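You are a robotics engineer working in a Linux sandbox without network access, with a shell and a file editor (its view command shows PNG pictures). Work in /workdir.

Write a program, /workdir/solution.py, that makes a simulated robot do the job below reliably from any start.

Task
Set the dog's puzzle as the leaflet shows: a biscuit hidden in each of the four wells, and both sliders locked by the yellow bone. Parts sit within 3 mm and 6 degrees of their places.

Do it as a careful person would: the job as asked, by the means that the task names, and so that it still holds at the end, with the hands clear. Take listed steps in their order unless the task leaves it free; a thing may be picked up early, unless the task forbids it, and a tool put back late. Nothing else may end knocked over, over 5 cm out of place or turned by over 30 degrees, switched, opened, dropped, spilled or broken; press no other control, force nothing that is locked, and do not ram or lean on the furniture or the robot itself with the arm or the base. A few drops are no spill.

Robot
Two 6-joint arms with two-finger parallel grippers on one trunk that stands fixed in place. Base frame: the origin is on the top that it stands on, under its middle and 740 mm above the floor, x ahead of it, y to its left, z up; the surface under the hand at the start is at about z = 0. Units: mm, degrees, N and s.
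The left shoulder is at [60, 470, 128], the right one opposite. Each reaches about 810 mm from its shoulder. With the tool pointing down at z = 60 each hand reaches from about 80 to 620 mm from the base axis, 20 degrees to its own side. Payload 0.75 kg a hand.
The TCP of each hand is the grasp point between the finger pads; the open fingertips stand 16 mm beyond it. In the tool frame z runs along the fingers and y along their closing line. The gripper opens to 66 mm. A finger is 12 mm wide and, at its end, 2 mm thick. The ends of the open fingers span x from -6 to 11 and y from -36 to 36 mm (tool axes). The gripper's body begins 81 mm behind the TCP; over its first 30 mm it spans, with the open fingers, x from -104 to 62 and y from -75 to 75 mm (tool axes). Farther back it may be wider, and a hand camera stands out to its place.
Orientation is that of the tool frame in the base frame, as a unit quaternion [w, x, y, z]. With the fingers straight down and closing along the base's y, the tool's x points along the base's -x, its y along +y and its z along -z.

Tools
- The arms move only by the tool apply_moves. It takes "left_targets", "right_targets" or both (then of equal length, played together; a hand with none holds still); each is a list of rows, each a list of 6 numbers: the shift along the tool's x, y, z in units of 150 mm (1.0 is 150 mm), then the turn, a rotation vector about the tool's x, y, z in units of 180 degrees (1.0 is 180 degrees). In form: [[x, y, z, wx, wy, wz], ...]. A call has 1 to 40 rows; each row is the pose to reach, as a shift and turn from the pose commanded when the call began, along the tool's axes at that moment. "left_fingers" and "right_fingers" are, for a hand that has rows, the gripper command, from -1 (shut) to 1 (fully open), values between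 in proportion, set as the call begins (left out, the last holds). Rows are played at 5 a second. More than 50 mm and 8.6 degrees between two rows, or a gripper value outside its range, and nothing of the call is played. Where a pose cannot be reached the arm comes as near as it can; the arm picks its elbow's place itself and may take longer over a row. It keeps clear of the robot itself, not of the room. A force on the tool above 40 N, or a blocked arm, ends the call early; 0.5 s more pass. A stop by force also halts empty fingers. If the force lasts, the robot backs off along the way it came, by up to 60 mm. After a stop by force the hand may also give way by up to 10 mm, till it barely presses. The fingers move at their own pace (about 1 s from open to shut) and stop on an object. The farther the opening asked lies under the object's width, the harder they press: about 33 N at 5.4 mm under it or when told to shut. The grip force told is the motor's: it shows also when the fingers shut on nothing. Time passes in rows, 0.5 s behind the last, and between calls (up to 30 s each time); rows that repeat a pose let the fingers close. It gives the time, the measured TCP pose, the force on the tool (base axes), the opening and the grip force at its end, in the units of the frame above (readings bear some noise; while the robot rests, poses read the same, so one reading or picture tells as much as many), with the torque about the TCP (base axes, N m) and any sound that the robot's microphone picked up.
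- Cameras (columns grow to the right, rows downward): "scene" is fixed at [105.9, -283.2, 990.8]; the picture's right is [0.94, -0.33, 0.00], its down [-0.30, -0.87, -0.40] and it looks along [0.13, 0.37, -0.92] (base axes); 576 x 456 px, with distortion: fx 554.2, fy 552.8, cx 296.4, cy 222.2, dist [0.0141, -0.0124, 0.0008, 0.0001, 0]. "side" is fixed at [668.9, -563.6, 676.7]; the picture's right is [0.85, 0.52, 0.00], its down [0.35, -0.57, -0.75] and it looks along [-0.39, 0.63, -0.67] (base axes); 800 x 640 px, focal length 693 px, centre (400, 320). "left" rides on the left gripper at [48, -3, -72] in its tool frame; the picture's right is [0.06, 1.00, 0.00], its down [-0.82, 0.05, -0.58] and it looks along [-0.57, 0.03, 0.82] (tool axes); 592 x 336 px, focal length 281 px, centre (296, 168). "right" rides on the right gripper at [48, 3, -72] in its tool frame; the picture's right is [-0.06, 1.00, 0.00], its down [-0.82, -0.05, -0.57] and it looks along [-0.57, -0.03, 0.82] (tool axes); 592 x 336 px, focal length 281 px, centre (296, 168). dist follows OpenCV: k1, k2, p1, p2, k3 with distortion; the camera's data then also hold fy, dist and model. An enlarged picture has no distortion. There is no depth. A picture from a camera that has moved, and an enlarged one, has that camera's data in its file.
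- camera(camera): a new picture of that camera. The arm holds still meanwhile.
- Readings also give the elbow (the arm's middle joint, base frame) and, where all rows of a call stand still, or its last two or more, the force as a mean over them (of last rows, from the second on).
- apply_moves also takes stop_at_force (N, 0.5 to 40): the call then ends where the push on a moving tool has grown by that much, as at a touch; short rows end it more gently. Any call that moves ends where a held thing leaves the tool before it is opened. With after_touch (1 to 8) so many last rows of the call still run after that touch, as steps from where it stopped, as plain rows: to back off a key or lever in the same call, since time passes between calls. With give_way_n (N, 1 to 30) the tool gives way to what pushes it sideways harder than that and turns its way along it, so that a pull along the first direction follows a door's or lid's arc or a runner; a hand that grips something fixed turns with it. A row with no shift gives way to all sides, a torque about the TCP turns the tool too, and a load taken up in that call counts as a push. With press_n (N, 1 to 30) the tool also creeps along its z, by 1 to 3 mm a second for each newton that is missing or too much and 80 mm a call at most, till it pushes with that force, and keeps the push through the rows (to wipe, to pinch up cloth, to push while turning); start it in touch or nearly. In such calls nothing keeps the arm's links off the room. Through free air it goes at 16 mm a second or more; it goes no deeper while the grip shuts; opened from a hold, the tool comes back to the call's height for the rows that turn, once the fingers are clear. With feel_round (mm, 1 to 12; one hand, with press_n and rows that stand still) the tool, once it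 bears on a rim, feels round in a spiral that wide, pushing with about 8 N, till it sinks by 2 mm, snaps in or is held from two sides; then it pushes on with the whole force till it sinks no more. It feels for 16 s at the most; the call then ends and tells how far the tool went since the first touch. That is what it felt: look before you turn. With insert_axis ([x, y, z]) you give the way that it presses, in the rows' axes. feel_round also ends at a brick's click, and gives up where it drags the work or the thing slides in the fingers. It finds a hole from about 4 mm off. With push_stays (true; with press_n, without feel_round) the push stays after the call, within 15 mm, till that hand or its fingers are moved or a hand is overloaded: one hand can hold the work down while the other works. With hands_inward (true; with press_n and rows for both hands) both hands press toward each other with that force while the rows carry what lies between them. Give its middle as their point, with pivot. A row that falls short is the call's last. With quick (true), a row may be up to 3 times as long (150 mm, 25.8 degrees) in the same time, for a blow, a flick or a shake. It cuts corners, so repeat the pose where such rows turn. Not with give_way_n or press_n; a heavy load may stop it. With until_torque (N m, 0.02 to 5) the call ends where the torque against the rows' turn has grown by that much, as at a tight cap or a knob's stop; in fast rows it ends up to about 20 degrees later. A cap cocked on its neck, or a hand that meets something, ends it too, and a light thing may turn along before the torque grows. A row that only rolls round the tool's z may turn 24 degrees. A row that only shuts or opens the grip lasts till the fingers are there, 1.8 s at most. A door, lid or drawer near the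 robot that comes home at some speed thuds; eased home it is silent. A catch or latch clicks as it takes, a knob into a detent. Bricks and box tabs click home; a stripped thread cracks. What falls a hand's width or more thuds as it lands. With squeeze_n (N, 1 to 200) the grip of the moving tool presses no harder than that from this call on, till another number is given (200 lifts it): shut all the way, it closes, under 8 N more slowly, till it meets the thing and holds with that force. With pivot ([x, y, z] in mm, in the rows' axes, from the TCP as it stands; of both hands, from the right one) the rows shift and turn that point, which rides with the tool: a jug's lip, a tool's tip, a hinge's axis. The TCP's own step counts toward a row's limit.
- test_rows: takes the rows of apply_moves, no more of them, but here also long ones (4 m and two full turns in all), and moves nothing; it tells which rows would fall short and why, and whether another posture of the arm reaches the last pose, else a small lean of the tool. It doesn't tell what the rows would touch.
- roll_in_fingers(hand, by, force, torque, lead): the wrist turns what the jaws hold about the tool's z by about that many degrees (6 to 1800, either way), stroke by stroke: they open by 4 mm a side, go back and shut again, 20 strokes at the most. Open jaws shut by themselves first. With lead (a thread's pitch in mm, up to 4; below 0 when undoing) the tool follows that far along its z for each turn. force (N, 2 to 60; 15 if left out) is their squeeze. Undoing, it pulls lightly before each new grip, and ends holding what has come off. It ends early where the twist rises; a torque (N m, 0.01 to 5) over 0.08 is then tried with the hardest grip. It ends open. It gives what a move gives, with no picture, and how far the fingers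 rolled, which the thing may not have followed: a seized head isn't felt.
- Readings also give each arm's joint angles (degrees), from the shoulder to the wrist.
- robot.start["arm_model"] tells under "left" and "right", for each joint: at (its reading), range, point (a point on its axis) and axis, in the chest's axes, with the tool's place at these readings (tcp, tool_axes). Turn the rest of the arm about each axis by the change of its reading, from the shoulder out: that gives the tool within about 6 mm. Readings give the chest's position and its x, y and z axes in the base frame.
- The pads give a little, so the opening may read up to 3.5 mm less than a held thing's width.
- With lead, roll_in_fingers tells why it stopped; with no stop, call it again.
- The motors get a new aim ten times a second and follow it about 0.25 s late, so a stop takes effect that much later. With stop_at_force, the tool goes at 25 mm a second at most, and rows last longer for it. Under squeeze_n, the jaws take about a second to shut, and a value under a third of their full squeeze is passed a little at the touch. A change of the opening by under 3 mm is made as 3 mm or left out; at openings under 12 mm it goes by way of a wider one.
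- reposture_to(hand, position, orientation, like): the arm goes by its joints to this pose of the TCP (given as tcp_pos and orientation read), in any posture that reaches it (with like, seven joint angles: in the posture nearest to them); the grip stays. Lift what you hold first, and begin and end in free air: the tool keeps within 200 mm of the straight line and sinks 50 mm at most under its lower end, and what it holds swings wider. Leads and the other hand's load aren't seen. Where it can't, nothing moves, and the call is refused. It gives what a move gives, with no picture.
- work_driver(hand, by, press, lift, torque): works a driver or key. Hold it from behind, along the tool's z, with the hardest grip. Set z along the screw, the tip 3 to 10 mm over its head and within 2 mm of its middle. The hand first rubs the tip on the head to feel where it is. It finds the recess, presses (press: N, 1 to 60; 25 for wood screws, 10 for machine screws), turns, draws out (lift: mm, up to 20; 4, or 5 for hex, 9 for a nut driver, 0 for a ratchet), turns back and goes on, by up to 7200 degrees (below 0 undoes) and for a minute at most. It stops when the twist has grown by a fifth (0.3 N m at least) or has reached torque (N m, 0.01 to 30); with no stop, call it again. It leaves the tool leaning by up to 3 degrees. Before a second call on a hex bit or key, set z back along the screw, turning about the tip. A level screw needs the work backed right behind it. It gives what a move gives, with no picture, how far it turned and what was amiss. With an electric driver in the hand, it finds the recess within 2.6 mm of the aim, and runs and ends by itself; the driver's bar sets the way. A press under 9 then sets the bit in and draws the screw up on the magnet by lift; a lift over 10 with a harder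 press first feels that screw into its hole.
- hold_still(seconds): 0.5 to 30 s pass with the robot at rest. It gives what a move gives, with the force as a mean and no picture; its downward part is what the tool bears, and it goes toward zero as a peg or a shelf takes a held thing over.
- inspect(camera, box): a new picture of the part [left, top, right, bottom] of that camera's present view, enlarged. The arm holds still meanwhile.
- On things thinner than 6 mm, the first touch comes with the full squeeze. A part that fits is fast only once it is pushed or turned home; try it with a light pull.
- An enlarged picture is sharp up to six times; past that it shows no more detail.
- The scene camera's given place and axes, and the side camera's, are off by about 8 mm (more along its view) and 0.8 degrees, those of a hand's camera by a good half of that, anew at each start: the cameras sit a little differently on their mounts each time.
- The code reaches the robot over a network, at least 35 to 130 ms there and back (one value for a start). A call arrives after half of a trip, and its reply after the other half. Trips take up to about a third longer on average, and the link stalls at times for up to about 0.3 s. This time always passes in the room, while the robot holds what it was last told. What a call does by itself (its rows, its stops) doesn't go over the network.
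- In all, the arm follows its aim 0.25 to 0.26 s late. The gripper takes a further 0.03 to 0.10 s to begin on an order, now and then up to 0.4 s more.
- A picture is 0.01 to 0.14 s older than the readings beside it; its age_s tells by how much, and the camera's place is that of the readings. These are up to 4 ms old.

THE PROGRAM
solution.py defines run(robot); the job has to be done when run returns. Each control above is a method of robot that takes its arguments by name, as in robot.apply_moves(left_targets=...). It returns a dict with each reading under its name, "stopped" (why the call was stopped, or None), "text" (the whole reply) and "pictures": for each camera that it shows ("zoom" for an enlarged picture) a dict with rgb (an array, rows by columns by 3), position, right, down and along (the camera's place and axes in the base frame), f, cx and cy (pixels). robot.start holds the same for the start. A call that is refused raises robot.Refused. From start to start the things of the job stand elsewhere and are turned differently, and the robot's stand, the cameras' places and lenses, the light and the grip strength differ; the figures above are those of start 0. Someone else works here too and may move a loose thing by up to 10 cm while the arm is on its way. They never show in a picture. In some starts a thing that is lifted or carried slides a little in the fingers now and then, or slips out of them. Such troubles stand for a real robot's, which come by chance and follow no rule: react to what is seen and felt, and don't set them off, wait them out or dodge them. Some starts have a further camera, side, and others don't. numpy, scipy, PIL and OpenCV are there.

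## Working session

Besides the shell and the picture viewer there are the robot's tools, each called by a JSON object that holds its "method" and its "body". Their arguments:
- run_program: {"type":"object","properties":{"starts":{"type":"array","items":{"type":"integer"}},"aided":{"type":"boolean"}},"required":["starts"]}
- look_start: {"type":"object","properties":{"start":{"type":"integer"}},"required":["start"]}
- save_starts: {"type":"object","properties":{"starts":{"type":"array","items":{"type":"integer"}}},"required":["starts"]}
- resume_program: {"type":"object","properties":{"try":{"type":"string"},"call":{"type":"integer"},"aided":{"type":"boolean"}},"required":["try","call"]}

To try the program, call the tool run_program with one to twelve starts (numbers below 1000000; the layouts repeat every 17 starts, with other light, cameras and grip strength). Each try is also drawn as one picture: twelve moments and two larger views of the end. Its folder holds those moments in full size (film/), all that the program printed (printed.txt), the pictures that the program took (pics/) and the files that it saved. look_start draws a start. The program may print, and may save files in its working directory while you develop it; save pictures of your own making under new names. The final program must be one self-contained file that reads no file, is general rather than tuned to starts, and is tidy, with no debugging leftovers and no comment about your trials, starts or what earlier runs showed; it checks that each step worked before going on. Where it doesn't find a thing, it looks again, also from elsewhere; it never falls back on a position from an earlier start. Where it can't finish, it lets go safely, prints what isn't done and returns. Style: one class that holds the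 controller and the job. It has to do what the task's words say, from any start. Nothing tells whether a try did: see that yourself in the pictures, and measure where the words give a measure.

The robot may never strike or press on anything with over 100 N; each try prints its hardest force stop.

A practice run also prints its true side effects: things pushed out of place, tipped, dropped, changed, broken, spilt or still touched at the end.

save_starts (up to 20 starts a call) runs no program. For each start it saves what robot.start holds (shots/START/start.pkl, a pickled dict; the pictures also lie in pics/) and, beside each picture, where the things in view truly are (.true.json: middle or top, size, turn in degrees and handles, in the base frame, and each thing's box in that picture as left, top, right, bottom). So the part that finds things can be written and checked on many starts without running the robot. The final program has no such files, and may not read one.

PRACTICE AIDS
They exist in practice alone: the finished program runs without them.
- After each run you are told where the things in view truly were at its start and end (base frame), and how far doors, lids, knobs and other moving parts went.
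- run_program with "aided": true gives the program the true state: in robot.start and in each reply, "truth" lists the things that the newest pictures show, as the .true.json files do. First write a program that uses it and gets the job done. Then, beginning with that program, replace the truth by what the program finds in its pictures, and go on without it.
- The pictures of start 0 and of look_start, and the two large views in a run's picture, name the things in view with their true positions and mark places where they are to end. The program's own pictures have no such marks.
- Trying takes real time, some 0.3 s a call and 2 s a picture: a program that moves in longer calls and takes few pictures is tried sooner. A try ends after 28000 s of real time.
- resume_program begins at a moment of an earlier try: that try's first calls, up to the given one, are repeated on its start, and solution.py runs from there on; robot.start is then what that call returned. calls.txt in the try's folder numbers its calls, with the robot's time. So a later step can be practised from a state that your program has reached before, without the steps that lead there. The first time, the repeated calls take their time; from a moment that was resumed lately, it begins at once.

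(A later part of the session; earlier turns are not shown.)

{"method": "run_program", "body": {"starts": [96,0,1,3,4,7,9,12], "aided": true}}

```text
start 96: the program ran to its end; ended at 997 s after 843 calls; force stops 0; side effects: puzzle slider0 is still touched; picture: runs/035_start96/film.png
truly, at the start (base frame, mm): dog puzzle board middle [285.0, 15.0, 21.0], turned -120.0 degrees; dog biscuit middle [85.0, 170.0, 8.0], turned 136.0 degrees; dog biscuit middle [193.0, 369.0, 8.0], turned -57.0 degrees; dog biscuit middle [194.0, 233.0, 8.0], turned -75.0 degrees; dog biscuit middle [116.0, 240.0, 8.0], turned -156.0 degrees; blue slider middle [340.0, 221.0, 18.0], turned -79.0 degrees; blue slider middle [387.0, -339.0, 18.0], turned 51.0 degrees; yellow bone block middle [254.0, -234.0, 17.0], turned 140.0 degrees; red round cover middle [392.0, -176.0, 26.0], turned 95.0 degrees; green square cover middle [361.0, 305.0, 20.0], turned 160.0 degrees; leaflet middle [562.0, 11.0, 133.0], turned -87.0 degrees
truly, at the end (base frame, mm): dog puzzle board middle [280.0, 16.0, 21.0], turned -119.0 degrees; dog biscuit middle [342.0, 40.0, 17.0], turned 150.0 degrees; dog biscuit middle [297.0, -49.0, 17.0], turned 160.0 degrees; dog biscuit middle [273.0, 83.0, 17.0], turned -55.0 degrees; dog biscuit middle [220.0, -10.0, 17.0], turned -149.0 degrees; blue slider middle [243.0, 35.0, 69.0], turned -119.0 degrees; blue slider middle [387.0, -339.0, 18.0], turned 51.0 degrees; yellow bone block middle [254.0, -234.0, 17.0], turned 140.0 degrees; red round cover middle [392.0, -176.0, 26.0], turned 95.0 degrees; green square cover middle [361.0, 305.0, 20.0], turned 160.0 degrees; leaflet middle [562.0, 11.0, 133.0], turned -87.0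 degrees
Setback: the biscuit is no longer where it was
36 insertions

start 0: the program ran to its end; ended at 1066 s after 818 calls; force stops 0; side effects: puzzle slider0 is still touched; picture: runs/035_start0/film.png
truly, at the start (base frame, mm): dog puzzle board middle [356.0, 23.0, 21.0], turned -84.0 degrees; dog biscuit middle [188.0, 38.0, 8.0], turned -76.0 degrees; dog biscuit middle [165.0, 224.0, 8.0], turned 82.0 degrees; dog biscuit middle [162.0, 106.0, 8.0], turned 42.0 degrees; dog biscuit middle [262.0, 236.0, 8.0], turned 154.0 degrees; blue slider middle [369.0, 212.0, 18.0], turned 172.0 degrees; blue slider middle [378.0, -181.0, 18.0], turned -9.0 degrees; yellow bone block middle [193.0, -121.0, 17.0], turned 39.0 degrees; red round cover middle [471.0, -257.0, 26.0], turned 173.0 degrees; green square cover middle [506.0, 126.0, 20.0], turned -180.0 degrees; leaflet middle [645.0, 67.0, 133.0], turned -90.0 degrees
truly, at the end (base frame, mm): dog puzzle board middle [354.0, 23.0, 21.0], turned -85.0 degrees; dog biscuit middle [322.0, -35.0, 17.0], turned -130.0 degrees; dog biscuit middle [403.0, -25.0, 17.0], turned 98.0 degrees; dog biscuit middle [395.0, 77.0, 17.0], turned 63.0 degrees; dog biscuit middle [307.0, 73.0, 17.0], turned 138.0 degrees; blue slider middle [316.0, 20.0, 71.0], turned 95.0 degrees; blue slider middle [378.0, -181.0, 18.0], turned -9.0 degrees; yellow bone block middle [193.0, -121.0, 17.0], turned 39.0 degrees; red round cover middle [471.0, -257.0, 26.0], turned 173.0 degrees; green square cover middle [506.0, 126.0, 20.0], turned -180.0 degrees; leaflet middle [645.0, 67.0, 133.0], turned -90.0 degrees
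Setback: the biscuit is no longer where it was
36 insertions

start 1: the program ran to its end; ended at 1104 s after 883 calls; force stops 0; side effects: puzzle slider1 is still touched; picture: runs/035_start1/film.png
truly, at the start (base frame, mm): dog puzzle board middle [352.0, 49.0, 21.0], turned 12.0 degrees; dog biscuit middle [307.0, -190.0, 8.0], turned 6.0 degrees; dog biscuit middle [252.0, -252.0, 8.0], turned -2.0 degrees; dog biscuit middle [-2.0, -146.0, 8.0], turned 12.0 degrees; dog biscuit middle [4.0, -205.0, 8.0], turned 139.0 degrees; blue slider middle [108.0, -156.0, 18.0], turned 151.0 degrees; blue slider middle [82.0, 304.0, 18.0], turned 2.0 degrees; yellow bone block middle [198.0, 274.0, 17.0], turned 86.0 degrees; red round cover middle [151.0, 90.0, 26.0], turned 155.0 degrees; green square cover middle [378.0, -196.0, 20.0], turned -8.0 degrees
truly, at the end (base frame, mm): dog puzzle board middle [335.0, 90.0, 21.0], turned 1.0 degrees; dog biscuit middle [391.0, 50.0, 17.0], turned 34.0 degrees; dog biscuit middle [282.0, 131.0, 17.0], turned 22.0 degrees; dog biscuit middle [384.0, 133.0, 17.0], turned -120.0 degrees; dog biscuit middle [281.0, 45.0, 17.0], turned 141.0 degrees; blue slider middle [108.0, -156.0, 18.0], turned 151.0 degrees; blue slider middle [335.0, 49.0, 73.0], turned -179.0 degrees; yellow bone block middle [198.0, 274.0, 17.0], turned 86.0 degrees; red round cover middle [151.0, 90.0, 26.0], turned 155.0 degrees; green square cover middle [378.0, -196.0, 20.0], turned -8.0 degrees
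36 insertions

start 3: the program ran to its end; ended at 866 s after 707 calls; force stops 0; side effects: puzzle slider0 is still touched; picture: runs/035_start3/film.png
truly, at the start (base frame, mm): dog puzzle board middle [193.0, 9.0, 21.0], turned 164.0 degrees; dog biscuit middle [121.0, 205.0, 8.0], turned 95.0 degrees; dog biscuit middle [125.0, 264.0, 8.0], turned -52.0 degrees; dog biscuit middle [229.0, 206.0, 8.0], turned 66.0 degrees; dog biscuit middle [208.0, 302.0, 8.0], turned 133.0 degrees; blue slider middle [306.0, 243.0, 18.0], turned 1.0 degrees; blue slider middle [251.0, -254.0, 18.0], turned -129.0 degrees; yellow bone block middle [284.0, -352.0, 17.0], turned 164.0 degrees; red round cover middle [405.0, -160.0, 26.0], turned 14.0 degrees; green square cover middle [347.0, 386.0, 20.0], turned 133.0 degrees; leaflet middle [563.0, 181.0, 133.0], turned -71.0 degrees
truly, at the end (base frame, mm): dog puzzle board middle [197.0, 5.0, 21.0], turned 162.0 degrees; dog biscuit middle [266.0, 24.0, 17.0], turned 12.0 degrees; dog biscuit middle [160.0, 59.0, 17.0], turned -118.0 degrees; dog biscuit middle [137.0, -24.0, 17.0], turned 148.0 degrees; dog biscuit middle [235.0, -57.0, 17.0], turned 98.0 degrees; blue slider middle [210.0, 44.0, 70.0], turned -18.0 degrees; blue slider middle [251.0, -254.0, 18.0], turned -129.0 degrees; yellow bone block middle [284.0, -352.0, 17.0], turned 164.0 degrees; red round cover middle [405.0, -160.0, 26.0], turned 14.0 degrees; green square cover middle [347.0, 386.0, 20.0], turned 133.0 degrees; leaflet middle [563.0, 181.0, 133.0], turned -71.0 degrees
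36 insertions

start 4: the program ran to its end; ended at 1096 s after 943 calls; force stops 0; side effects: puzzle slider1 is still touched; picture: runs/035_start4/film.png
truly, at the start (base frame, mm): dog puzzle board middle [213.0, -97.0, 21.0], turned -180.0 degrees; dog biscuit middle [355.0, 61.0, 8.0], turned 12.0 degrees; dog biscuit middle [285.0, 185.0, 8.0], turned 50.0 degrees; dog biscuit middle [432.0, 24.0, 8.0], turned -33.0 degrees; dog biscuit middle [388.0, 210.0, 8.0], turned -165.0 degrees; blue slider middle [463.0, 124.0, 18.0], turned -3.0 degrees; blue slider middle [340.0, -245.0, 18.0], turned 166.0 degrees; yellow bone block middle [132.0, -323.0, 17.0], turned -28.0 degrees; red round cover middle [242.0, -277.0, 26.0], turned 33.0 degrees; green square cover middle [316.0, 308.0, 20.0], turned -15.0 degrees; leaflet middle [631.0, -97.0, 133.0], turned -90.0 degrees
truly, at the end (base frame, mm): dog puzzle board middle [221.0, -89.0, 21.0], turned 174.0 degrees; dog biscuit middle [170.0, -42.0, 17.0], turned -16.0 degrees; dog biscuit middle [166.0, -127.0, 17.0], turned 98.0 degrees; dog biscuit middle [269.0, -138.0, 17.0], turned -45.0 degrees; dog biscuit middle [278.0, -57.0, 17.0], turned 147.0 degrees; blue slider middle [463.0, 124.0, 18.0], turned -3.0 degrees; blue slider middle [225.0, -47.0, 69.0], turned 174.0 degrees; yellow bone block middle [132.0, -323.0, 17.0], turned -28.0 degrees; red round cover middle [242.0, -277.0, 26.0], turned 33.0 degrees; green square cover middle [316.0, 308.0, 20.0], turned -15.0 degrees; leaflet middle [631.0, -97.0, 133.0], turned -90.0 degrees
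36 insertions

start 7: the program ran to its end; ended at 1326 s after 1034 calls; force stops 0; side effects: puzzle slider1 is still touched; picture: runs/035_start7/film.png
truly, at the start (base frame, mm): dog puzzle board middle [308.0, -64.0, 21.0], turned -180.0 degrees; dog biscuit middle [265.0, 106.0, 8.0], turned -91.0 degrees; dog biscuit middle [206.0, 140.0, 8.0], turned 158.0 degrees; dog biscuit middle [258.0, 166.0, 8.0], turned -132.0 degrees; dog biscuit middle [198.0, 251.0, 8.0], turned 165.0 degrees; blue slider middle [418.0, 126.0, 18.0], turned -173.0 degrees; blue slider middle [283.0, -294.0, 18.0], turned -17.0 degrees; yellow bone block middle [160.0, -241.0, 17.0], turned 74.0 degrees; red round cover middle [380.0, -206.0, 26.0], turned 110.0 degrees; green square cover middle [304.0, 319.0, 20.0], turned 172.0 degrees; leaflet middle [586.0, -112.0, 133.0], turned -97.0 degrees
truly, at the end (base frame, mm): dog puzzle board middle [288.0, -114.0, 21.0], turned -174.0 degrees; dog biscuit middle [339.0, -67.0, 17.0], turned 9.0 degrees; dog biscuit middle [230.0, -76.0, 17.0], turned 149.0 degrees; dog biscuit middle [240.0, -161.0, 17.0], turned -71.0 degrees; dog biscuit middle [344.0, -152.0, 17.0], turned -114.0 degrees; blue slider middle [418.0, 126.0, 18.0], turned -173.0 degrees; blue slider middle [283.0, -79.0, 71.0], turned 5.0 degrees; yellow bone block middle [160.0, -241.0, 17.0], turned 74.0 degrees; red round cover middle [381.0, -222.0, 26.0], turned 107.0 degrees; green square cover middle [304.0, 319.0, 20.0], turned 172.0 degrees; leaflet middle [586.0, -112.0, 133.0], turned -97.0 degrees
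Setback: a hand did not get to see the board
Setback: a hand did not get to see the board
Setback: the biscuit is not where it was
36 insertions

start 9: the program ran to its end; ended at 1080 s after 909 calls; force stops 0; side effects: puzzle slider1 is still touched; picture: runs/035_start9/film.png
truly, at the start (base frame, mm): dog puzzle board middle [368.0, -108.0, 21.0], turned -82.0 degrees; dog biscuit middle [175.0, -35.0, 8.0], turned 164.0 degrees; dog biscuit middle [244.0, 60.0, 8.0], turned 101.0 degrees; dog biscuit middle [443.0, 80.0, 8.0], turned -125.0 degrees; dog biscuit middle [336.0, 221.0, 8.0], turned -55.0 degrees; blue slider middle [377.0, 89.0, 18.0], turned 0.0 degrees; blue slider middle [347.0, -320.0, 18.0], turned 90.0 degrees; yellow bone block middle [458.0, -429.0, 17.0], turned -22.0 degrees; red round cover middle [160.0, -248.0, 26.0], turned -90.0 degrees; green square cover middle [357.0, 294.0, 20.0], turned -133.0 degrees; leaflet middle [640.0, -10.0, 133.0], turned -76.0 degrees
truly, at the end (base frame, mm): dog puzzle board middle [360.0, -113.0, 21.0], turned -78.0 degrees; dog biscuit middle [332.0, -175.0, 17.0], turned 96.0 degrees; dog biscuit middle [313.0, -65.0, 17.0], turned 43.0 degrees; dog biscuit middle [395.0, -52.0, 17.0], turned -145.0 degrees; dog biscuit middle [418.0, -154.0, 17.0], turned -178.0 degrees; blue slider middle [377.0, 89.0, 18.0], turned 0.0 degrees; blue slider middle [327.0, -112.0, 71.0], turned 98.0 degrees; yellow bone block middle [458.0, -429.0, 17.0], turned -22.0 degrees; red round cover middle [160.0, -248.0, 26.0], turned -90.0 degrees; green square cover middle [357.0, 294.0, 20.0], turned -133.0 degrees; leaflet middle [640.0, -10.0, 133.0], turned -76.0 degrees
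36 insertions

start 12: the program ran to its end; ended at 1073 s after 837 calls; force stops 0; side effects: puzzle slider0 is still touched; picture: runs/035_start12/film.png
truly, at the start (base frame, mm): dog puzzle board middle [295.0, 9.0, 21.0], turned -174.0 degrees; dog biscuit middle [180.0, 155.0, 8.0], turned -140.0 degrees; dog biscuit middle [254.0, 338.0, 8.0], turned -41.0 degrees; dog biscuit middle [251.0, 205.0, 8.0], turned -80.0 degrees; dog biscuit middle [289.0, 280.0, 8.0], turned 64.0 degrees; blue slider middle [505.0, 149.0, 18.0], turned -60.0 degrees; blue slider middle [253.0, -388.0, 18.0], turned -45.0 degrees; yellow bone block middle [286.0, -164.0, 17.0], turned 7.0 degrees; red round cover middle [485.0, -65.0, 26.0], turned 178.0 degrees; green square cover middle [416.0, 348.0, 20.0], turned -142.0 degrees; leaflet middle [673.0, -35.0, 133.0], turned -88.0 degrees
truly, at the end (base frame, mm): dog puzzle board middle [288.0, 53.0, 21.0], turned -179.0 degrees; dog biscuit middle [340.0, 5.0, 17.0], turned -126.0 degrees; dog biscuit middle [341.0, 91.0, 17.0], turned -106.0 degrees; dog biscuit middle [230.0, 91.0, 17.0], turned -139.0 degrees; dog biscuit middle [241.0, 5.0, 17.0], turned 60.0 degrees; blue slider middle [289.0, 96.0, 76.0], turned -178.0 degrees; blue slider middle [253.0, -388.0, 18.0], turned -45.0 degrees; yellow bone block middle [286.0, -164.0, 17.0], turned 7.0 degrees; red round cover middle [485.0, -65.0, 26.0], turned 178.0 degrees; green square cover middle [416.0, 348.0, 20.0], turned -142.0 degrees; leaflet middle [673.0, -35.0, 133.0], turned -88.0 degrees
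Setback: the slider needs another grip
36 insertions
```

```bash
cd /workdir/dev && OMP_NUM_THREADS=1 python3 ins3.py 035; cat ins3.py; cat exp_ins2.py
```

```text
start0 over 3.0 0.0 x [-5.9  1.8  2.1  2.1  2.8  0.8] z [ 9.5  6.9  6.7  5.2  2.7  1.4] end 2.3 0.4
start12 over 3.5 0.3 x [-0.6  2.0  2.1  2.3  2.2  2.4] z [ 7.6  4.7  2.9  3.9  3.5 -1.8] end -1.0 3.2
start12 over 3.2 0.3 x [-2.7  2.2  2.6  2.6  5.0  3.1] z [ 7.6  5.9  2.5  3.0  2.0 -1.0] end -1.3 0.5
start3 centre 2.4 0.0 x [-4.9 -2.0 -0.5 -0.3 -0.2  0.8] z [ 8.8  7.5  6.2  4.6  3.9  2.0] end 3.0 2.4
start4 over 2.2 2.4 x [-2.2  2.9  3.0  3.2  3.2  4.1] z [ 8.4  8.2  8.3  4.0  3.9  1.5] end 1.3 0.5
start96 over 2.4 0.4 x [-6.0  2.9  2.1  2.3  2.4  1.9] z [10.9  7.6  5.2  1.7  1.8 -1.2] end -0.0 1.0
start96 A 4.1 0.2 x [-4.7  1.6  2.5  2.9  2.7  0.5] z [ 12.4   9.5   3.2   4.5   3.6   0.8] end 1.4 0.6
('slider', 'centre') 96 kicks 1 notok 13 x 0.2+-1.4 board move 0.55
('slider', 'A') 96 kicks 1 notok 18 x 1.6+-1.2 board move 0.54
('slider', 'over') 96 kicks 5 notok 25 x 2.5+-1.5 board move 0.80
import pickle,glob,sys,numpy as np,collections
np.set_printoptions(precision=1,suppress=True,floatmode='fixed',sign=' ',linewidth=220)
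W=np.array(((-55.5,-40),(55.5,-40),(-52,46),(52,46))); C=collections.defaultdict(list)
def world(m,k):
    th=np.radians(m['tb'][2]); c,s=np.cos(th),np.sin(th); return np.array([[c,-s],[s,c]])@(W[k]+m['true'][k])+m['tb'][:2]
for f in sorted(sum((glob.glob(f'/workdir/runs/{a}_start*/ins.pkl') for a in sys.argv[1:]),[])):
    for r in pickle.load(open(f,'rb')):
        a,b=r['a'],r['b']; ks=[k for k in a['true'] if k in b['true']]
        if len(ks)<3: continue
        A=np.array([world(a,k) for k in ks]); B=np.array([world(b,k) for k in ks])
        m=abs(np.linalg.norm(A[:,None]-A,axis=2)-np.linalg.norm(B[:,None]-B,axis=2)).max()
        s=max([np.linalg.norm(np.subtract(b['seen'][k],a['seen'][k])) for k in a['seen'] if k in b['seen']] or [0])
        hit=m>2.0 or s>1.3; x=r['ats'][:,0]*r['way'][0]
        C[r['kind'],r['name']].append((hit,not r['ok'],x[3:].mean(),np.hypot(*np.subtract(a['tb'][:2],b['tb'][:2]))))
        if hit: print(f.split('/')[-2][4:],r['name'],'%.1f %.1f'%(m,s),'x',x,'z',r['ats'][:,2],'end %.1f %.1f'%(r['z'],r['tilt']))
for k,v in C.items(): v=np.array(v,float); print(k,len(v),'kicks %d notok %d x %.1f+-%.1f board move %.2f'%(v[:,0].sum(),v[:,1].sum(),v[:,2].mean(),v[:,2].std(),v[:,3].mean()))
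_rng=np.random.default_rng(int(time.time()*1000)%100000)
def _st(x): return [(-ASIDE,11.5,1),(x[0]*X-ASIDE*Y,10.5,1),(x[1]*X-ASIDE*Y,6.5,1),(x[2]*X+2.5*Y,5.5,1),(x[3]*X+2*Y,3,1),(x[4]*X+Y,0,0)]
VARIANTS={n:dict(pace=4,over=(0,0,0),force=3,stages=_st(x)) for n,x in dict(A=(2.5,1.5,2.5,2,1),centre=(0,0,0,0,0),over=(4,4,4,4,3)).items()}
def _measure(s,arm):
    view=s.look(arm); s.track_board(arm,view,search=False)
    v=s.without(view,[(arm.tool@arm.held.grip,arm.held.kind.solids)]); out={}
    for k,w in enumerate(WELLS):
        g=_fw(v,s.board,pose((*w,WELL_FLOOR)))
        if g.share>0.8 and g.count>=20 and g.match>0.5: out[k]=((inverse(s.board)@g.pose)[:2,3]-w).round(2).tolist()
    T=_TRUTH[0]; b=next(t for t in T if 'board' in t['name']); B=pose((*b['centre'][:2],0),Z*b['yaw']*DEG); tr={}
    for t in T:
        if 'biscuit' in t['name']:
            p=transform(inverse(B),t['centre'])[:2]; k=int(np.linalg.norm(p-np.array(WELLS),axis=1).argmin()); tr[k]=(p-WELLS[k]).round(2).tolist()
    return dict(seen=out,true=tr,board=s.board.copy(),tb=(*b['centre'][:2],b['yaw']))
def _slip(self,arm,goal,way,V):
    kind=arm.held.kind; rim=RAIL_TOP-FLOOR
    def slanted(way, shift, height, share=1.0):
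        frame = pose(turn=np.cross(Z, unit(way)) * SLANT * share) @ goal
        frame[:3, 3] = goal[:3, 3] + way * shift + Z * height
        return frame
    tool=self.holding(arm, slanted(way, -ASIDE, rim + 8))
    if not within_reach(arm,tool,joints_for(arm,tool)): return None
    self.align(arm, slanted(way, -ASIDE, rim + 8), 1.0, 3)
    a=_measure(self,arm); o=V['over']; ats=[]
    stages=V.get('stages') or [(-ASIDE, 11.5, 1), (o[0] * X - ASIDE * Y, 10.5, 1), (min(1.5,o[1]) * X - ASIDE * Y, 6.5, 1),(o[0], 5.5, 1), (o[1], 3, 1), (o[2], 0, 0)]
    for shift, height, share in stages:
        self.glide(arm, self.holding(arm, slanted(way, shift, height, share)), V['pace'], -V['force'] * Z)
        ats.append((inverse(self.board)@arm.tool@arm.held.grip)[:3,3]-goal[:3,3])
    at=self.check_load(arm); b=_measure(self,arm)
    return dict(a=a,b=b,way=way,ats=np.array(ats),ok=bool(at[2, 3] < FLOOR + 3.5 and tilt(at) < 5.5 * DEG),z=at[2,3]-FLOOR,tilt=tilt(at)/DEG,kind=kind.name)
class _Stop(BaseException): pass
_RES=[]
def _insert(self,arm,goal):
    try:
        while len(_RES)<36:
            way=grid((1, -1), (1, -1), (0,))[_rng.integers(4)]; names=list(VARIANTS); _rng.shuffle(names)
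            for n in names:
                r=_slip(self,arm,goal,way,VARIANTS[n])
                if r is None: _RES.append(None); break
                r['name']=n; _RES.append(r)
                self.glide(arm,self.holding(arm,raised(goal,2)),3)
                self.glide(arm,self.holding(arm,raised(goal,25)),6)
    except RuntimeError as e: print('ended',e)
    raise _Stop
PuzzleSetter.insert=_insert
_lp=leaflet_places
def leaflet_places():
    p=_lp()
    return p
_run2=run
def run(robot):
    try: _run2(robot)
    except _Stop: pass
    pickle.dump([r for r in _RES if r],open('ins.pkl','wb')); print(len(_RES),'insertions'); open('trace.txt','w').write('\n'.join(_TXT)+'\n')
```

```bash
cd /workdir && ls src; wc -l src/*; cat src/f_job.py
```

```text
a_geometry.py
b_shapes.py
c_vision.py
d_arm.py
e_control.py
f_job.py
  118 src/a_geometry.py
  155 src/b_shapes.py
  416 src/c_vision.py
  182 src/d_arm.py
  411 src/e_control.py
  501 src/f_job.py
 1783 total

    # ------------------------------------------------------------ planning

    def strain(self, arm, tool, opening, ignore=None):
        """How awkward a pose is to work in, to come down to and to draw back from; infinite where it can't be done."""
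        above, joints = raised(tool, 40), joints_for(arm, tool)
        if not (within_reach(arm, tool, joints) and within_reach(arm, above, joints_for(arm, above))):
            return np.inf
        room = self.room(tool, opening, ignore)
        if room < 0:
            return np.inf
        here, behind = ((post_distance(transform(tool, OPEN_HAND[:, :3] - Z * back), self.body) - OPEN_HAND[:, 3]).min()
                        for back in (0, 90))
        excess = [(stretch(arm, tool) - 0.8) / 0.06, (abs(joints[5]) - 120 * DEG) / (20 * DEG),
                  abs(joints[3]) / (40 * DEG), (8 - room) / 4, (32 - here) / 5, (20 - behind) / 4]
        return np.square(np.maximum(excess, 0)).sum()

    def strains(self, arm, kind, frames, gap, ignore=None):
        """The strain of handling a part at all these poses, for each yaw and lean; setbacks shuffle the choice."""
        table = np.full((len(YAWS), len(LEANS)), np.inf)
        for i, j in np.ndindex(table.shape):
            if thickness(kind, YAWS[i]):
                opening = np.clip(thickness(kind, YAWS[i]) + gap, 0, FULL_OPENING)
                grip = grip_pose(kind, YAWS[i], LEANS[j])
                table[i, j] = max(self.strain(arm, frame @ grip, opening, ignore) for frame in frames)
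        return table + (LEANS / (22 * DEG)) ** 2 + self.setbacks * self.chance.random(table.shape)

    def plan(self, kind, places):
        """The easiest way to get a loose part to one of the places: straight, or first to a spot between the arms."""
        stray = next((part for part in self.loose if part.kind is kind and not standing(part)), None)
        parts = [stray] if stray else [part for part in self.loose if part.kind is kind]
        picks = [(arm, part, self.strains(arm, kind, [part.pose], 22, part)) for arm in self.arms for part in parts]
        puts = [(arm, place, self.strains(arm, kind, [self.board @ place.entry], 8, stray))
                for arm in self.arms for place in places]
        options = [paired(arm, part, pick, place, put) for arm, part, pick in picks
                   for other, place, put in puts if other is arm]
        best = min(options, key=lambda option: option.cost)
        if best.cost > 13:
            arm, part, pick = min(picks, key=lambda entry: entry[2].min())
            other, _, put = min(puts, key=lambda entry: entry[2].min())
            for spot in self.spots([arm, other], kind, part):
                relay = paired(arm, part, pick, None, self.strains(arm, kind, [spot], 16, part))
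                relay.spot = spot
                relay.cost += put.min() + self.strains(other, kind, [spot], 22, part).min() + 8
                best = min(best, relay, key=lambda option: option.cost)
        if best.cost == np.inf:
            for part in parts:
                self.forget(part)
            raise RuntimeError(f'neither hand can bring a {kind.name} to its place')
        return best

    def plan_touch(self, kind, frames, ignore, cost=0):
        """The hand, and its pose in a part's frame, for working with shut fingers where it would hold the part."""
        tables = [self.strains(arm, kind, [self.board @ frame for frame in frames], -FULL_OPENING, ignore)
                  + 3 * arm.parked + cost for arm in self.arms]
        k, i, j = np.unravel_index(np.argmin(tables), np.shape(tables))
        if tables[k][i, j] == np.inf:
            raise RuntimeError(f'neither hand gets at the {kind.name}')
        return self.arms[k], grip_pose(kind, YAWS[i], LEANS[j])

    def spots(self, arms, kind, ignore=None):
        """Free spots on the table that these arms reach with most ease."""
        points = grid(np.arange(130, 480, 20), np.arange(-300, 301, 20), (0,))
        posts = [(*part.pose[:2, 3], part.kind.radius, 100) for part in self.loose if part is not ignore]
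        room = np.minimum(post_distance(points, posts + [(0, 0, 90, 100)]), board_distance(points, self.board))
        if self.leaflet:
            room = np.minimum(room, leaflet_distance(points, self.leaflet.pose) - 40)
        room -= kind.radius
        far = np.max([np.linalg.norm(points[:, :2] - arm.shoulder[:2], axis=1) for arm in arms], axis=0)
        cost = np.where(room > 12, abs(far - 380) - 1.5 * np.minimum(room, 35), np.inf)
        return [pose(points[i]) for i in np.argsort(cost)[:9:3] if cost[i] < np.inf]

    def best_turn(self, arm, frame, period, grip):
        """Of the turns about z by whole periods, the one at which the load is easiest to hold at frame."""
        turns = [pose(turn=Z * yaw) for yaw in np.arange(0, 359 * DEG, period or YAWS[1])]
        costs = [self.strain(arm, frame @ turn @ inverse(grip), arm.held.span + 8) for turn in turns]
        if min(costs) == np.inf:
            raise RuntimeError(f'the {arm.side} hand cannot put the {arm.held.kind.name} there as it holds it')
        return turns[np.argmin(costs)]

    def lookout(self, arm, tool, point, ahead=18.0):
        """The tool, turned the same, drawn back into free air with a point in the clear middle of its camera's view."""
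        def freedom(frame):
            return min(self.lowest(arm, frame), CRUISE), min(self.room(frame, FULL_OPENING, load=arm.held), CLEARANCE)

        return max((drawn_in(arm, pose(point - transform(tool, (shift - ahead, 0, depth))) @ tool)
                    for shift, depth in grid((0, -15, 15), range(90, 200, 10))), key=freedom)

    def lookout_past_load(self, arm, goal):
        """A free lookout near the goal from which the load leaves enough of the board in sight."""
        def merit(tool):
            view = self.without(altered(arm.held.view, frame=tool @ arm.mount), self.on_board())
            edges = (sample(view.hidden, project(view, self.board, BOARD_EDGES[:, :3]), 1) == 0).sum()
            room = self.room(tool, arm.opening, load=arm.held)
            return within_reach(arm, tool, joints_for(arm, tool)), min(room, CLEARANCE / 2), min(edges, 230)

        tool, point = self.holding(arm, goal), transform(self.board, goal[:3, 3])
        return max((self.lookout(arm, tool, point, ahead) for ahead in (10, 35, -15, 60, -40, 85)), key=merit)

    # ------------------------------------------------------------ taking hold

    def refit(self, view, part, reach):
        """Fits a loose part once more, from close by."""
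        kind, start, spread = part.kind, part.pose, 0.7 * stray_spread(part.kind)
        if standing(part):
            start, spread = levelled(part.pose), spread_of(10, 0.8, 0.3, 10 if kind.period else 0.1)
        elif kind is BISCUIT:
            view = without_wood(view, self.board)
        fit = fit_part(self.singled_out(view, kind, part.pose, part), kind, start, spread, reach, self.board)
        if not convincing(fit, 0.6):
            self.forget(part)
            raise RuntimeError(f'the {kind.name} is no longer where it was')
        part.pose = fit.pose

    def pick(self, plan):
        arm, part, kind = plan.arm, plan.part, plan.part.kind
        grip, planned, span = grip_pose(kind, plan.yaw, plan.lean), part.pose, thickness(kind, plan.yaw)
        self.set_fingers(arm, FULL_OPENING)
        self.travel(arm, self.lookout(arm, planned @ grip, transform(planned, Z * kind.height / 2)))
        view = self.look(arm)
        if not standing(part):
            self.track_board(arm, view, search=False)
            self.refit(view, part, 7)
        elif part not in self.notice(view):
            self.forget(part)
            self.disproved.append(part)
            raise RuntimeError(f'the {kind.name} is not where it was')
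        turn = heading(inverse(planned) @ part.pose)
        part.pose = part.pose @ pose(turn=-Z * (kind.period * round(turn / kind.period) if kind.period else turn))
        if np.linalg.norm(difference(planned, part.pose)[3:]) > 15 * DEG or \
                self.strain(arm, part.pose @ grip, min(span + 16, FULL_OPENING), part) == np.inf:
            raise RuntimeError(f'the {kind.name} needs another grip')
        self.travel(arm, raised(part.pose @ grip, kind.height + 12 - kind.tips), 16)
        self.refit(self.look(arm), part, 5)
        self.set_fingers(arm, min(span + 22, FULL_OPENING))
        self.settle(arm, raised(part.pose @ grip, kind.height + 12 - kind.tips), 3, 6)
        self.glide(arm, part.pose @ grip, 7)
        self.refit(self.look(arm), part, 3)
        self.settle(arm, part.pose @ grip, 1.2, 1.3)
        self.set_fingers(arm, 0, kind.squeeze)
        if not span - 6 < arm.opening < span + 3:
            raise RuntimeError(f'the fingers missed the {kind.name}')
        view = self.look(arm)
        self.refit(view, part, 3)
        self.forget(part)
        view.hidden = grown(robot_pixels(self.without(view, [(part.pose, kind.solids)])), 3)
        arm.held = Record(kind=kind, grip=inverse(arm.tool) @ part.pose, meant=inverse(grip), span=arm.opening,
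                          view=view)

    def check_grip(self, arm, view):
        """Sees how the part now sits in the fingers."""
        held, frame = arm.held, arm.tool @ arm.held.grip
        if arm.opening < held.span - 6:
            raise RuntimeError(f'the {held.kind.name} has slipped out')
        if held.kind is BISCUIT:
            fit = fit_biscuit(view, self.board, [frame], spread_of(0.15, 0.15, 0.2, 0.01), (2, 2))
            if fit.share < 0.7:
                starts = [arm.tool @ pose(shift) @ held.grip for shift in grid(range(-6, 7, 2), (0,), range(-2, 9, 2))]
                fit = fit_biscuit(view, self.board, starts, spread_of(0.7, 0.7, 3, 0.01), (4, 2, 2))
                if fit.share < 0.85:
                    return
        else:
            view, turn = self.singled_out(view, held.kind, frame), 1 if held.kind.period else 0.01
            fit = fit_held_part(view, held.kind, frame, spread_of(0.5, 0.5, 0.7, 0.7 * turn), 1, self.board)
            for reach in (2.5, 7):
                if fit.share < 0.8:
                    wider = fit_held_part(view, held.kind, frame, spread_of(4, 4, 8, 8 * turn), reach, self.board)
                    fit = wider if wider.share > fit.share + 0.08 else fit
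            if not convincing(fit, 0.7):
                raise RuntimeError(f'the {held.kind.name} has shifted in the fingers')
        held.grip = inverse(arm.tool) @ fit.pose

    def check_load(self, arm):
        """Looks at the load and the board; gives the load's pose in the board's frame."""
        view = self.look(arm)
        self.check_grip(arm, view)
        self.track_board(arm, view, search=False)
        return inverse(self.board) @ arm.tool @ arm.held.grip

    # ------------------------------------------------------------ putting down

    def holding(self, arm, frame):
        """The tool's pose that has its load at a pose in the board's frame."""
        return self.board @ frame @ inverse(arm.held.grip)

    def let_go(self, arm, gap):
        held, arm.held = arm.held, None
        self.set_fingers(arm, min(held.span + gap, FULL_OPENING), held.kind.squeeze)

    def set_down(self, arm, spot):
        """Lowers the load till it touches the table; one that has turned in the fingers rights itself there."""
        tool = spot @ self.best_turn(arm, spot, 0, arm.held.meant) @ inverse(arm.held.meant)
        self.travel(arm, raised(tool, CRUISE), 28)
        with suppress(RuntimeError):
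            self.check_grip(arm, self.look(arm))
        tool = raised(tool, -self.lowest(arm, tool))
        self.glide(arm, raised(tool, 12), 12)
        self.glide(arm, tool, 4, -2 * Z)
        self.loose.append(Part(arm.held.kind, levelled(arm.tool @ arm.held.grip)))
        self.let_go(arm, 16)

    def carry(self, arm, entry):
        """Brings the load to where the hand sees the board past it; gives the load's goal in the board's frame."""
        for _ in range(3):
            goal = entry @ self.best_turn(arm, self.board @ entry, arm.held.kind.period, arm.held.grip)
            planned = self.holding(arm, goal)
            self.travel(arm, self.lookout_past_load(arm, goal), 28)
            view = self.look(arm)
            self.check_grip(arm, view)
            if not self.track_board(arm, view):
                raise RuntimeError('the board is out of sight')
            change = difference(planned, self.holding(arm, goal))
            if np.linalg.norm(change[:3]) < 12 and np.linalg.norm(change[3:]) < 6 * DEG:
                return goal
        raise RuntimeError('the board or the load keeps shifting')

    def align(self, arm, frame, flat, height):
        """Brings the load to a pose in the air over the board, by sight."""
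        self.travel(arm, self.holding(arm, raised(frame, 8)), 14)
        for attempt in range(4):
            self.settle(arm, self.holding(arm, frame), flat if attempt else 3, height, arm.held.grip[:3, 3])
            miss = difference(self.check_load(arm), frame)
            if near_enough(miss / 1.3, flat, height):
                return

    def lower_biscuit(self, arm, goal):
        """Lets a biscuit as far into its well as the fingers can follow."""
        self.align(arm, raised(goal, 4), 1.0, 3)
        while self.room(self.holding(arm, raised(goal, -1)), arm.held.span + 7) > -0.7 and goal[2, 3] > WELL_FLOOR + 2:
            goal = raised(goal, -1)
        deepest = self.holding(arm, goal)
        self.glide(arm, deepest, 4)
        for _ in range(3):
            tool = self.holding(arm, goal)
            self.settle(arm, raised(tool, deepest[2, 3] - tool[2, 3]), 1.0, 1.5, arm.held.grip[:3, 3])
            if apart(self.check_load(arm), goal) < 1.3:
                break

    def insert(self, arm, goal):
        """Sets the load into its recess; a side that stays up on the rim goes in first the next time."""
        held, high = arm.held, 0 * Z
        for _ in range(4):
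            at = self.slip_in(arm, goal, high)
            if at[2, 3] < FLOOR + 3.5 and tilt(at) < 5.5 * DEG:
                return
            high = -unit(at[:3, 2] * (1, 1, 0))
            self.rise(arm, RAIL_TOP + 15)
            if np.linalg.norm(difference(held.meant, held.grip)[3:]) > 18 * DEG or \
                    self.strain(arm, self.holding(arm, goal), held.span + 8) == np.inf:
                break
        raise RuntimeError(f'the {held.kind.name} does not go in')

    def slip_in(self, arm, goal, first):
        """Puts in a low corner of the load, slides it to the walls and lays the load flat; gives where it then is."""
        kind = arm.held.kind
        ways = turned(((1, 0),), count=8) if kind is ROUND_COVER else grid((1, -1), (1, -1), (0,))
        rim = (RAIL_TOP if kind is SLIDER or kind is BONE else BOARD_TOP) - FLOOR

        def slanted(way, shift, height, share=1.0):
            frame = pose(turn=np.cross(Z, unit(way)) * SLANT * share) @ goal
            frame[:3, 3] = goal[:3, 3] + way * shift + Z * height
            return frame

        def ease(way):
            tool = self.holding(arm, slanted(way, -ASIDE, rim + 8))
            joints = joints_for(arm, tool)
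            lean = np.pi - tilt(tool)
            return (not within_reach(arm, tool, joints)) + stretch(arm, tool) + 0.05 * lean - 0.2 * way @ first

        way = min(ways, key=ease)
        self.align(arm, slanted(way, -ASIDE, rim + 8), 1.0, 3)
        stages = [(-ASIDE, 6.5, 1), (2.5, 5.5, 1), (2.0, 3, 1), (1.0, 0, 0)]
        if kind is SLIDER or kind is BONE:
            stages[:1] = [(-ASIDE, 11.5, 1), (2.5 * X - ASIDE * Y, 10.5, 1), (1.5 * X - ASIDE * Y, 6.5, 1)]
        for shift, height, share in stages:
            self.glide(arm, self.holding(arm, slanted(way, shift, height, share)), 4, -3 * Z)
        return self.check_load(arm)

    def sighted(self, view, place, frame):
        """The pose, in the board's frame, of a part that lies flat at about frame; None if the view shows none."""
        kind = place.kind
        view = self.singled_out(view, kind, self.board @ frame, place.part)
        if kind is BISCUIT:
            fit = fit_biscuit_in_well(view, self.board, frame)
            at = inverse(self.board) @ fit.pose
            inside = fit.match > 0.2 or apart(at, frame) < 4.3
            return at if inside and fit.share > 0.76 and fit.count >= 20 else None
        spread, starts = spread_of(0.7, 0.3, 0.3, 1 if kind.period else 0.1), [frame]
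        if kind is SLIDER:
            spread[0], starts = 3.7, [blend(place.entry, place.rest, step / 11) for step in range(-1, 12)]
        fit = max((fit_part(view, kind, self.board @ start, spread, 2.5, self.board) for start in starts),
                  key=lambda fit: (fit.hug + fit.share) * min(fit.count, 30))
        at, miss = inverse(self.board) @ fit.pose, difference(self.board @ frame, fit.pose)
        sunk = fit.afloat < 12 or kind is SLIDER and abs(at[0, 3]) > 5
        shown = max(fit.hug, fit.share) > 0.65 and fit.count >= 20
        return at if shown and sunk and abs(miss[1]) < 2.2 and abs(miss[2]) < 1.5 else None

    def confirm(self, place, frame, first_views=()):
        """Makes sure that a part lies in the board at about frame, looking from other sides if need be."""
        for arm, view in chain(first_views, self.views_of(transform(self.board, frame[:3, 3]), (0, 60, -60))):
            at = self.sighted(view, place, frame) if self.track_board(arm, view) else None
            if at is not None:
                return at
        place.part = None
        raise RuntimeError(f'the {place.name} does not lie in its place')

    def inspect(self, arm, place, frame):
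        """Draws the hand back from a part that it has left at about frame, and sees where the part lies."""
        place.part = Part(place.kind, frame)
        self.rise(arm, CRUISE)
        self.set_fingers(arm, FULL_OPENING)
        point = transform(self.board, frame[:3, 3] + Z * place.kind.height / 2)
        self.travel(arm, self.lookout(arm, arm.tool, point), 20)
        place.part.pose = self.confirm(place, frame, [(arm, self.look(arm))])

    def ready_to_hide(self, place):
        """Whether the biscuit that is to go under a part still lies near the middle of its well."""
        below = next(other for other in self.places if apart(other.rest, place.rest) < 1)
        if below is not place and all(apart(at, self.board @ below.rest) > 48 for _, at in self.things()):
            below.part.pose = self.confirm(below, below.rest)
        return below is place or done(below)

    def centre(self, place):
        """Draws a biscuit toward the middle of its well with the tips of the shut fingers."""
        place.nudges += 1
        frame, way = place.part.pose, 0.75 * (place.rest - place.part.pose)[:3, 3]
        arm, grip = self.plan_touch(BISCUIT, [raised(place.rest, BISCUIT.height - BISCUIT.tips)], None)
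        tool = self.board @ place.rest @ grip
        corner = np.array([2.7 + 5 * np.clip(-8 * tool[2, 0], -1, 1), 0, FINGERTIP])

        def touching(height):
            point = transform(self.board, frame[:3, 3] - 0.9 * way + Z * (BISCUIT.height + height))
            return pose(point - transform(tool, corner)) @ tool

        self.approach_board(arm, touching(0))
        self.travel(arm, touching(24), 14)
        self.settle(arm, touching(22), 2, 4)
        self.glide(arm, touching(4), 6)
        self.settle(arm, touching(4), 1.5, 2)
        self.glide(arm, touching(-1), 3, -2 * Z)
        lead = arm.lead.copy()
        self.settle(arm, pose(self.board[:3, :3] @ way - 0.7 * Z) @ arm.tool, 0.8, 2.5)
        arm.lead = lead
        self.glide(arm, raised(arm.tool, 22), 6)
        self.inspect(arm, place, place.rest)

    def approach_board(self, arm, tool):
        """Takes a fresh look at the board from over a pose of the tool, then shuts the fingers."""
        self.set_fingers(arm, FULL_OPENING)
        self.travel(arm, self.lookout(arm, tool, transform(tool, FINGERTIP * Z)))
        if not self.track_board(arm, self.look(arm)):
            raise RuntimeError('the board is out of sight')
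        self.set_fingers(arm, 0)

    def push(self, place):
        """Pushes a slider along the channel to its end, by its knob, with shut fingers."""
        slider, way = place.part, np.sign(place.rest[0, 3])
        start, end = (pose((x, CHANNEL_Y, FLOOR)) for x in (slider.pose[0, 3] - 27 * way, place.rest[0, 3] - 15 * way))
        arm, grip = self.plan_touch(SLIDER, [start, end], slider, 2 * np.sin(2 * YAWS[:, None]) ** 2)
        self.approach_board(arm, self.board @ start @ grip)
        self.travel(arm, self.board @ raised(start, 26) @ grip, 14)
        self.settle(arm, self.board @ raised(start, 24) @ grip, 2, 4)
        self.glide(arm, self.board @ start @ grip, 7)
        self.settle(arm, self.board @ start @ grip, 2.5, 2.5)
        for share in (0.4, 0.7, 1):
            before, tool = self.board, self.board @ blend(start, end, share) @ grip
            self.glide(arm, tool, 6)
            seen = self.track_board(arm, self.look(arm), search=False)
            if not seen or apart(before, self.board) > 4 or apart(arm.tool, tool) > 6:
                break
        else:
            self.settle(arm, self.board @ end @ grip, 1.8, 4)
        self.glide(arm, pose(self.board[:3, :3] @ (-5 * way, 0, 12)) @ arm.tool, 7)
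        self.inspect(arm, place, place.rest)
        if not done(place):
            raise RuntimeError(f'the {place.name} has stopped short')

    def bring(self, places):
        """Takes a loose part to one of some places of its kind, or at least nearer."""
        kind = places[0].kind
        plan = self.plan(kind, places)
        arm, place = plan.arm, plan.place
        self.pick(plan)
        if place is None:
            self.set_down(arm, plan.spot)
            return
        goal = self.carry(arm, place.entry)
        if kind is BISCUIT:
            self.lower_biscuit(arm, goal)
        else:
            self.insert(arm, goal)
        self.let_go(arm, 7 if kind is BISCUIT else 12)
        self.inspect(arm, place, place.rest if kind is BISCUIT else place.entry)

    # ------------------------------------------------------------ the job

    def take_step(self, place):
        kind = place.kind
        if kind is BISCUIT and place.part:
            self.centre(place)
        elif place.part:
            place.part.pose = self.confirm(place, place.part.pose)
            if not done(place) and self.ready_to_hide(place):
                self.push(place)
        elif self.missing(kind):
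            self.survey()
            if self.missing(kind):
                self.search(kind)
        elif kind is BISCUIT:
            self.bring([other for other in self.undone() if other.kind is BISCUIT and not other.part])
        elif kind is SLIDER or self.ready_to_hide(place):
            self.bring([place])

    def review(self):
        """Looks once more at the parts that lie on top; one that no view shows in its place is not done."""
        for place in self.places:
            if place.kind is not BISCUIT and place.kind is not SLIDER:
                self.confirm(place, place.rest)

    def free_hands(self):
        """After a setback: stands any load on the table, opens the fingers and lifts them clear."""
        for arm in self.arms:
            if arm.held:
                self.set_fingers(arm, 0, arm.held.kind.squeeze)
                arm.held = arm.held if arm.opening > arm.held.span - 6 else None
            if not arm.held and not arm.parked:
                self.set_fingers(arm, min(arm.opening + 8, FULL_OPENING))
            self.rise(arm, CRUISE)
            if arm.halted:
                self.restate_aim(arm)
            if arm.held:
                spots = self.spots([arm], arm.held.kind)
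                self.set_down(arm, spots[self.setbacks % len(spots)])
                self.rise(arm, CRUISE)

    def attempt(self, step, *arguments):
        """Runs a step from free hands; tells whether it went through."""
        try:
            if self.shaken:
                self.free_hands()
            self.shaken = False
            step(*arguments)
        except Exception as setback:
            print(f'Setback: {setback}')
            self.setbacks += PATIENCE // 2 if isinstance(setback, LookupError) else 1
            self.shaken = True
        return not self.shaken

    def run(self):
        while self.setbacks < PATIENCE and not self.attempt(self.prepare):
            pass
        most = 0
        while self.setbacks < PATIENCE:
            undone = self.undone()
            if len(self.places) - len(undone) > most:
                most, self.setbacks = len(self.places) - len(undone), 0
            if undone:
                self.attempt(self.take_step, undone[0])
            elif self.attempt(self.review):
                break
        for arm in self.arms * 3:
            if not arm.parked:
                self.attempt(self.park, arm)
        undone = ', '.join(place.name for place in self.undone())
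        print(f'Not done: {undone}.' if undone else 'The puzzle is set.')


def done(place):
    """Whether a place has its part; the oftener a biscuit was nudged, the farther off the middle it may lie."""
    if place.part is None:
        return False
    if place.kind is SLIDER:
        return abs(place.part.pose[0, 3]) > SLIDER_X - 1
    return place.kind is not BISCUIT or apart(place.part.pose, place.rest) < 1.5 + 0.1 * place.nudges ** 2


def convincing(fit, share):
    """Whether a part's fit lies on enough edges, or else covers the part's colour closely."""
    return fit.share >= share and max(fit.match, fit.hug) > 0.7 or fit.share > 0.35 and fit.match > 0.86


def standing(part):
    """Whether a loose part stands upright on the table."""
    return tilt(part.pose) < 4 * DEG and part.pose[2, 3] < 12


def grip_pose(kind, yaw, lean):
    """The tool's pose in the frame of a part that it takes."""
    return pointing_down(Z * kind.hold, yaw, lean) @ pose((-1.7, 0, kind.hold - kind.tips - FINGERTIP))


def paired(arm, part, pick, place, put):
    """The best grip for taking a part and putting it down, turned in any way that suits the place."""
    shifts = range(0, len(YAWS), round(part.kind.period / YAWS[1]) if place and part.kind.period else 1)
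    costs = np.array([pick + np.roll(put, -shift, axis=0) for shift in shifts])
    _, i, j = np.unravel_index(costs.argmin(), costs.shape)
    return Record(arm=arm, part=part, place=place, yaw=YAWS[i], lean=LEANS[j], cost=costs.min())


def run(robot):
    PuzzleSetter(robot).run()
```

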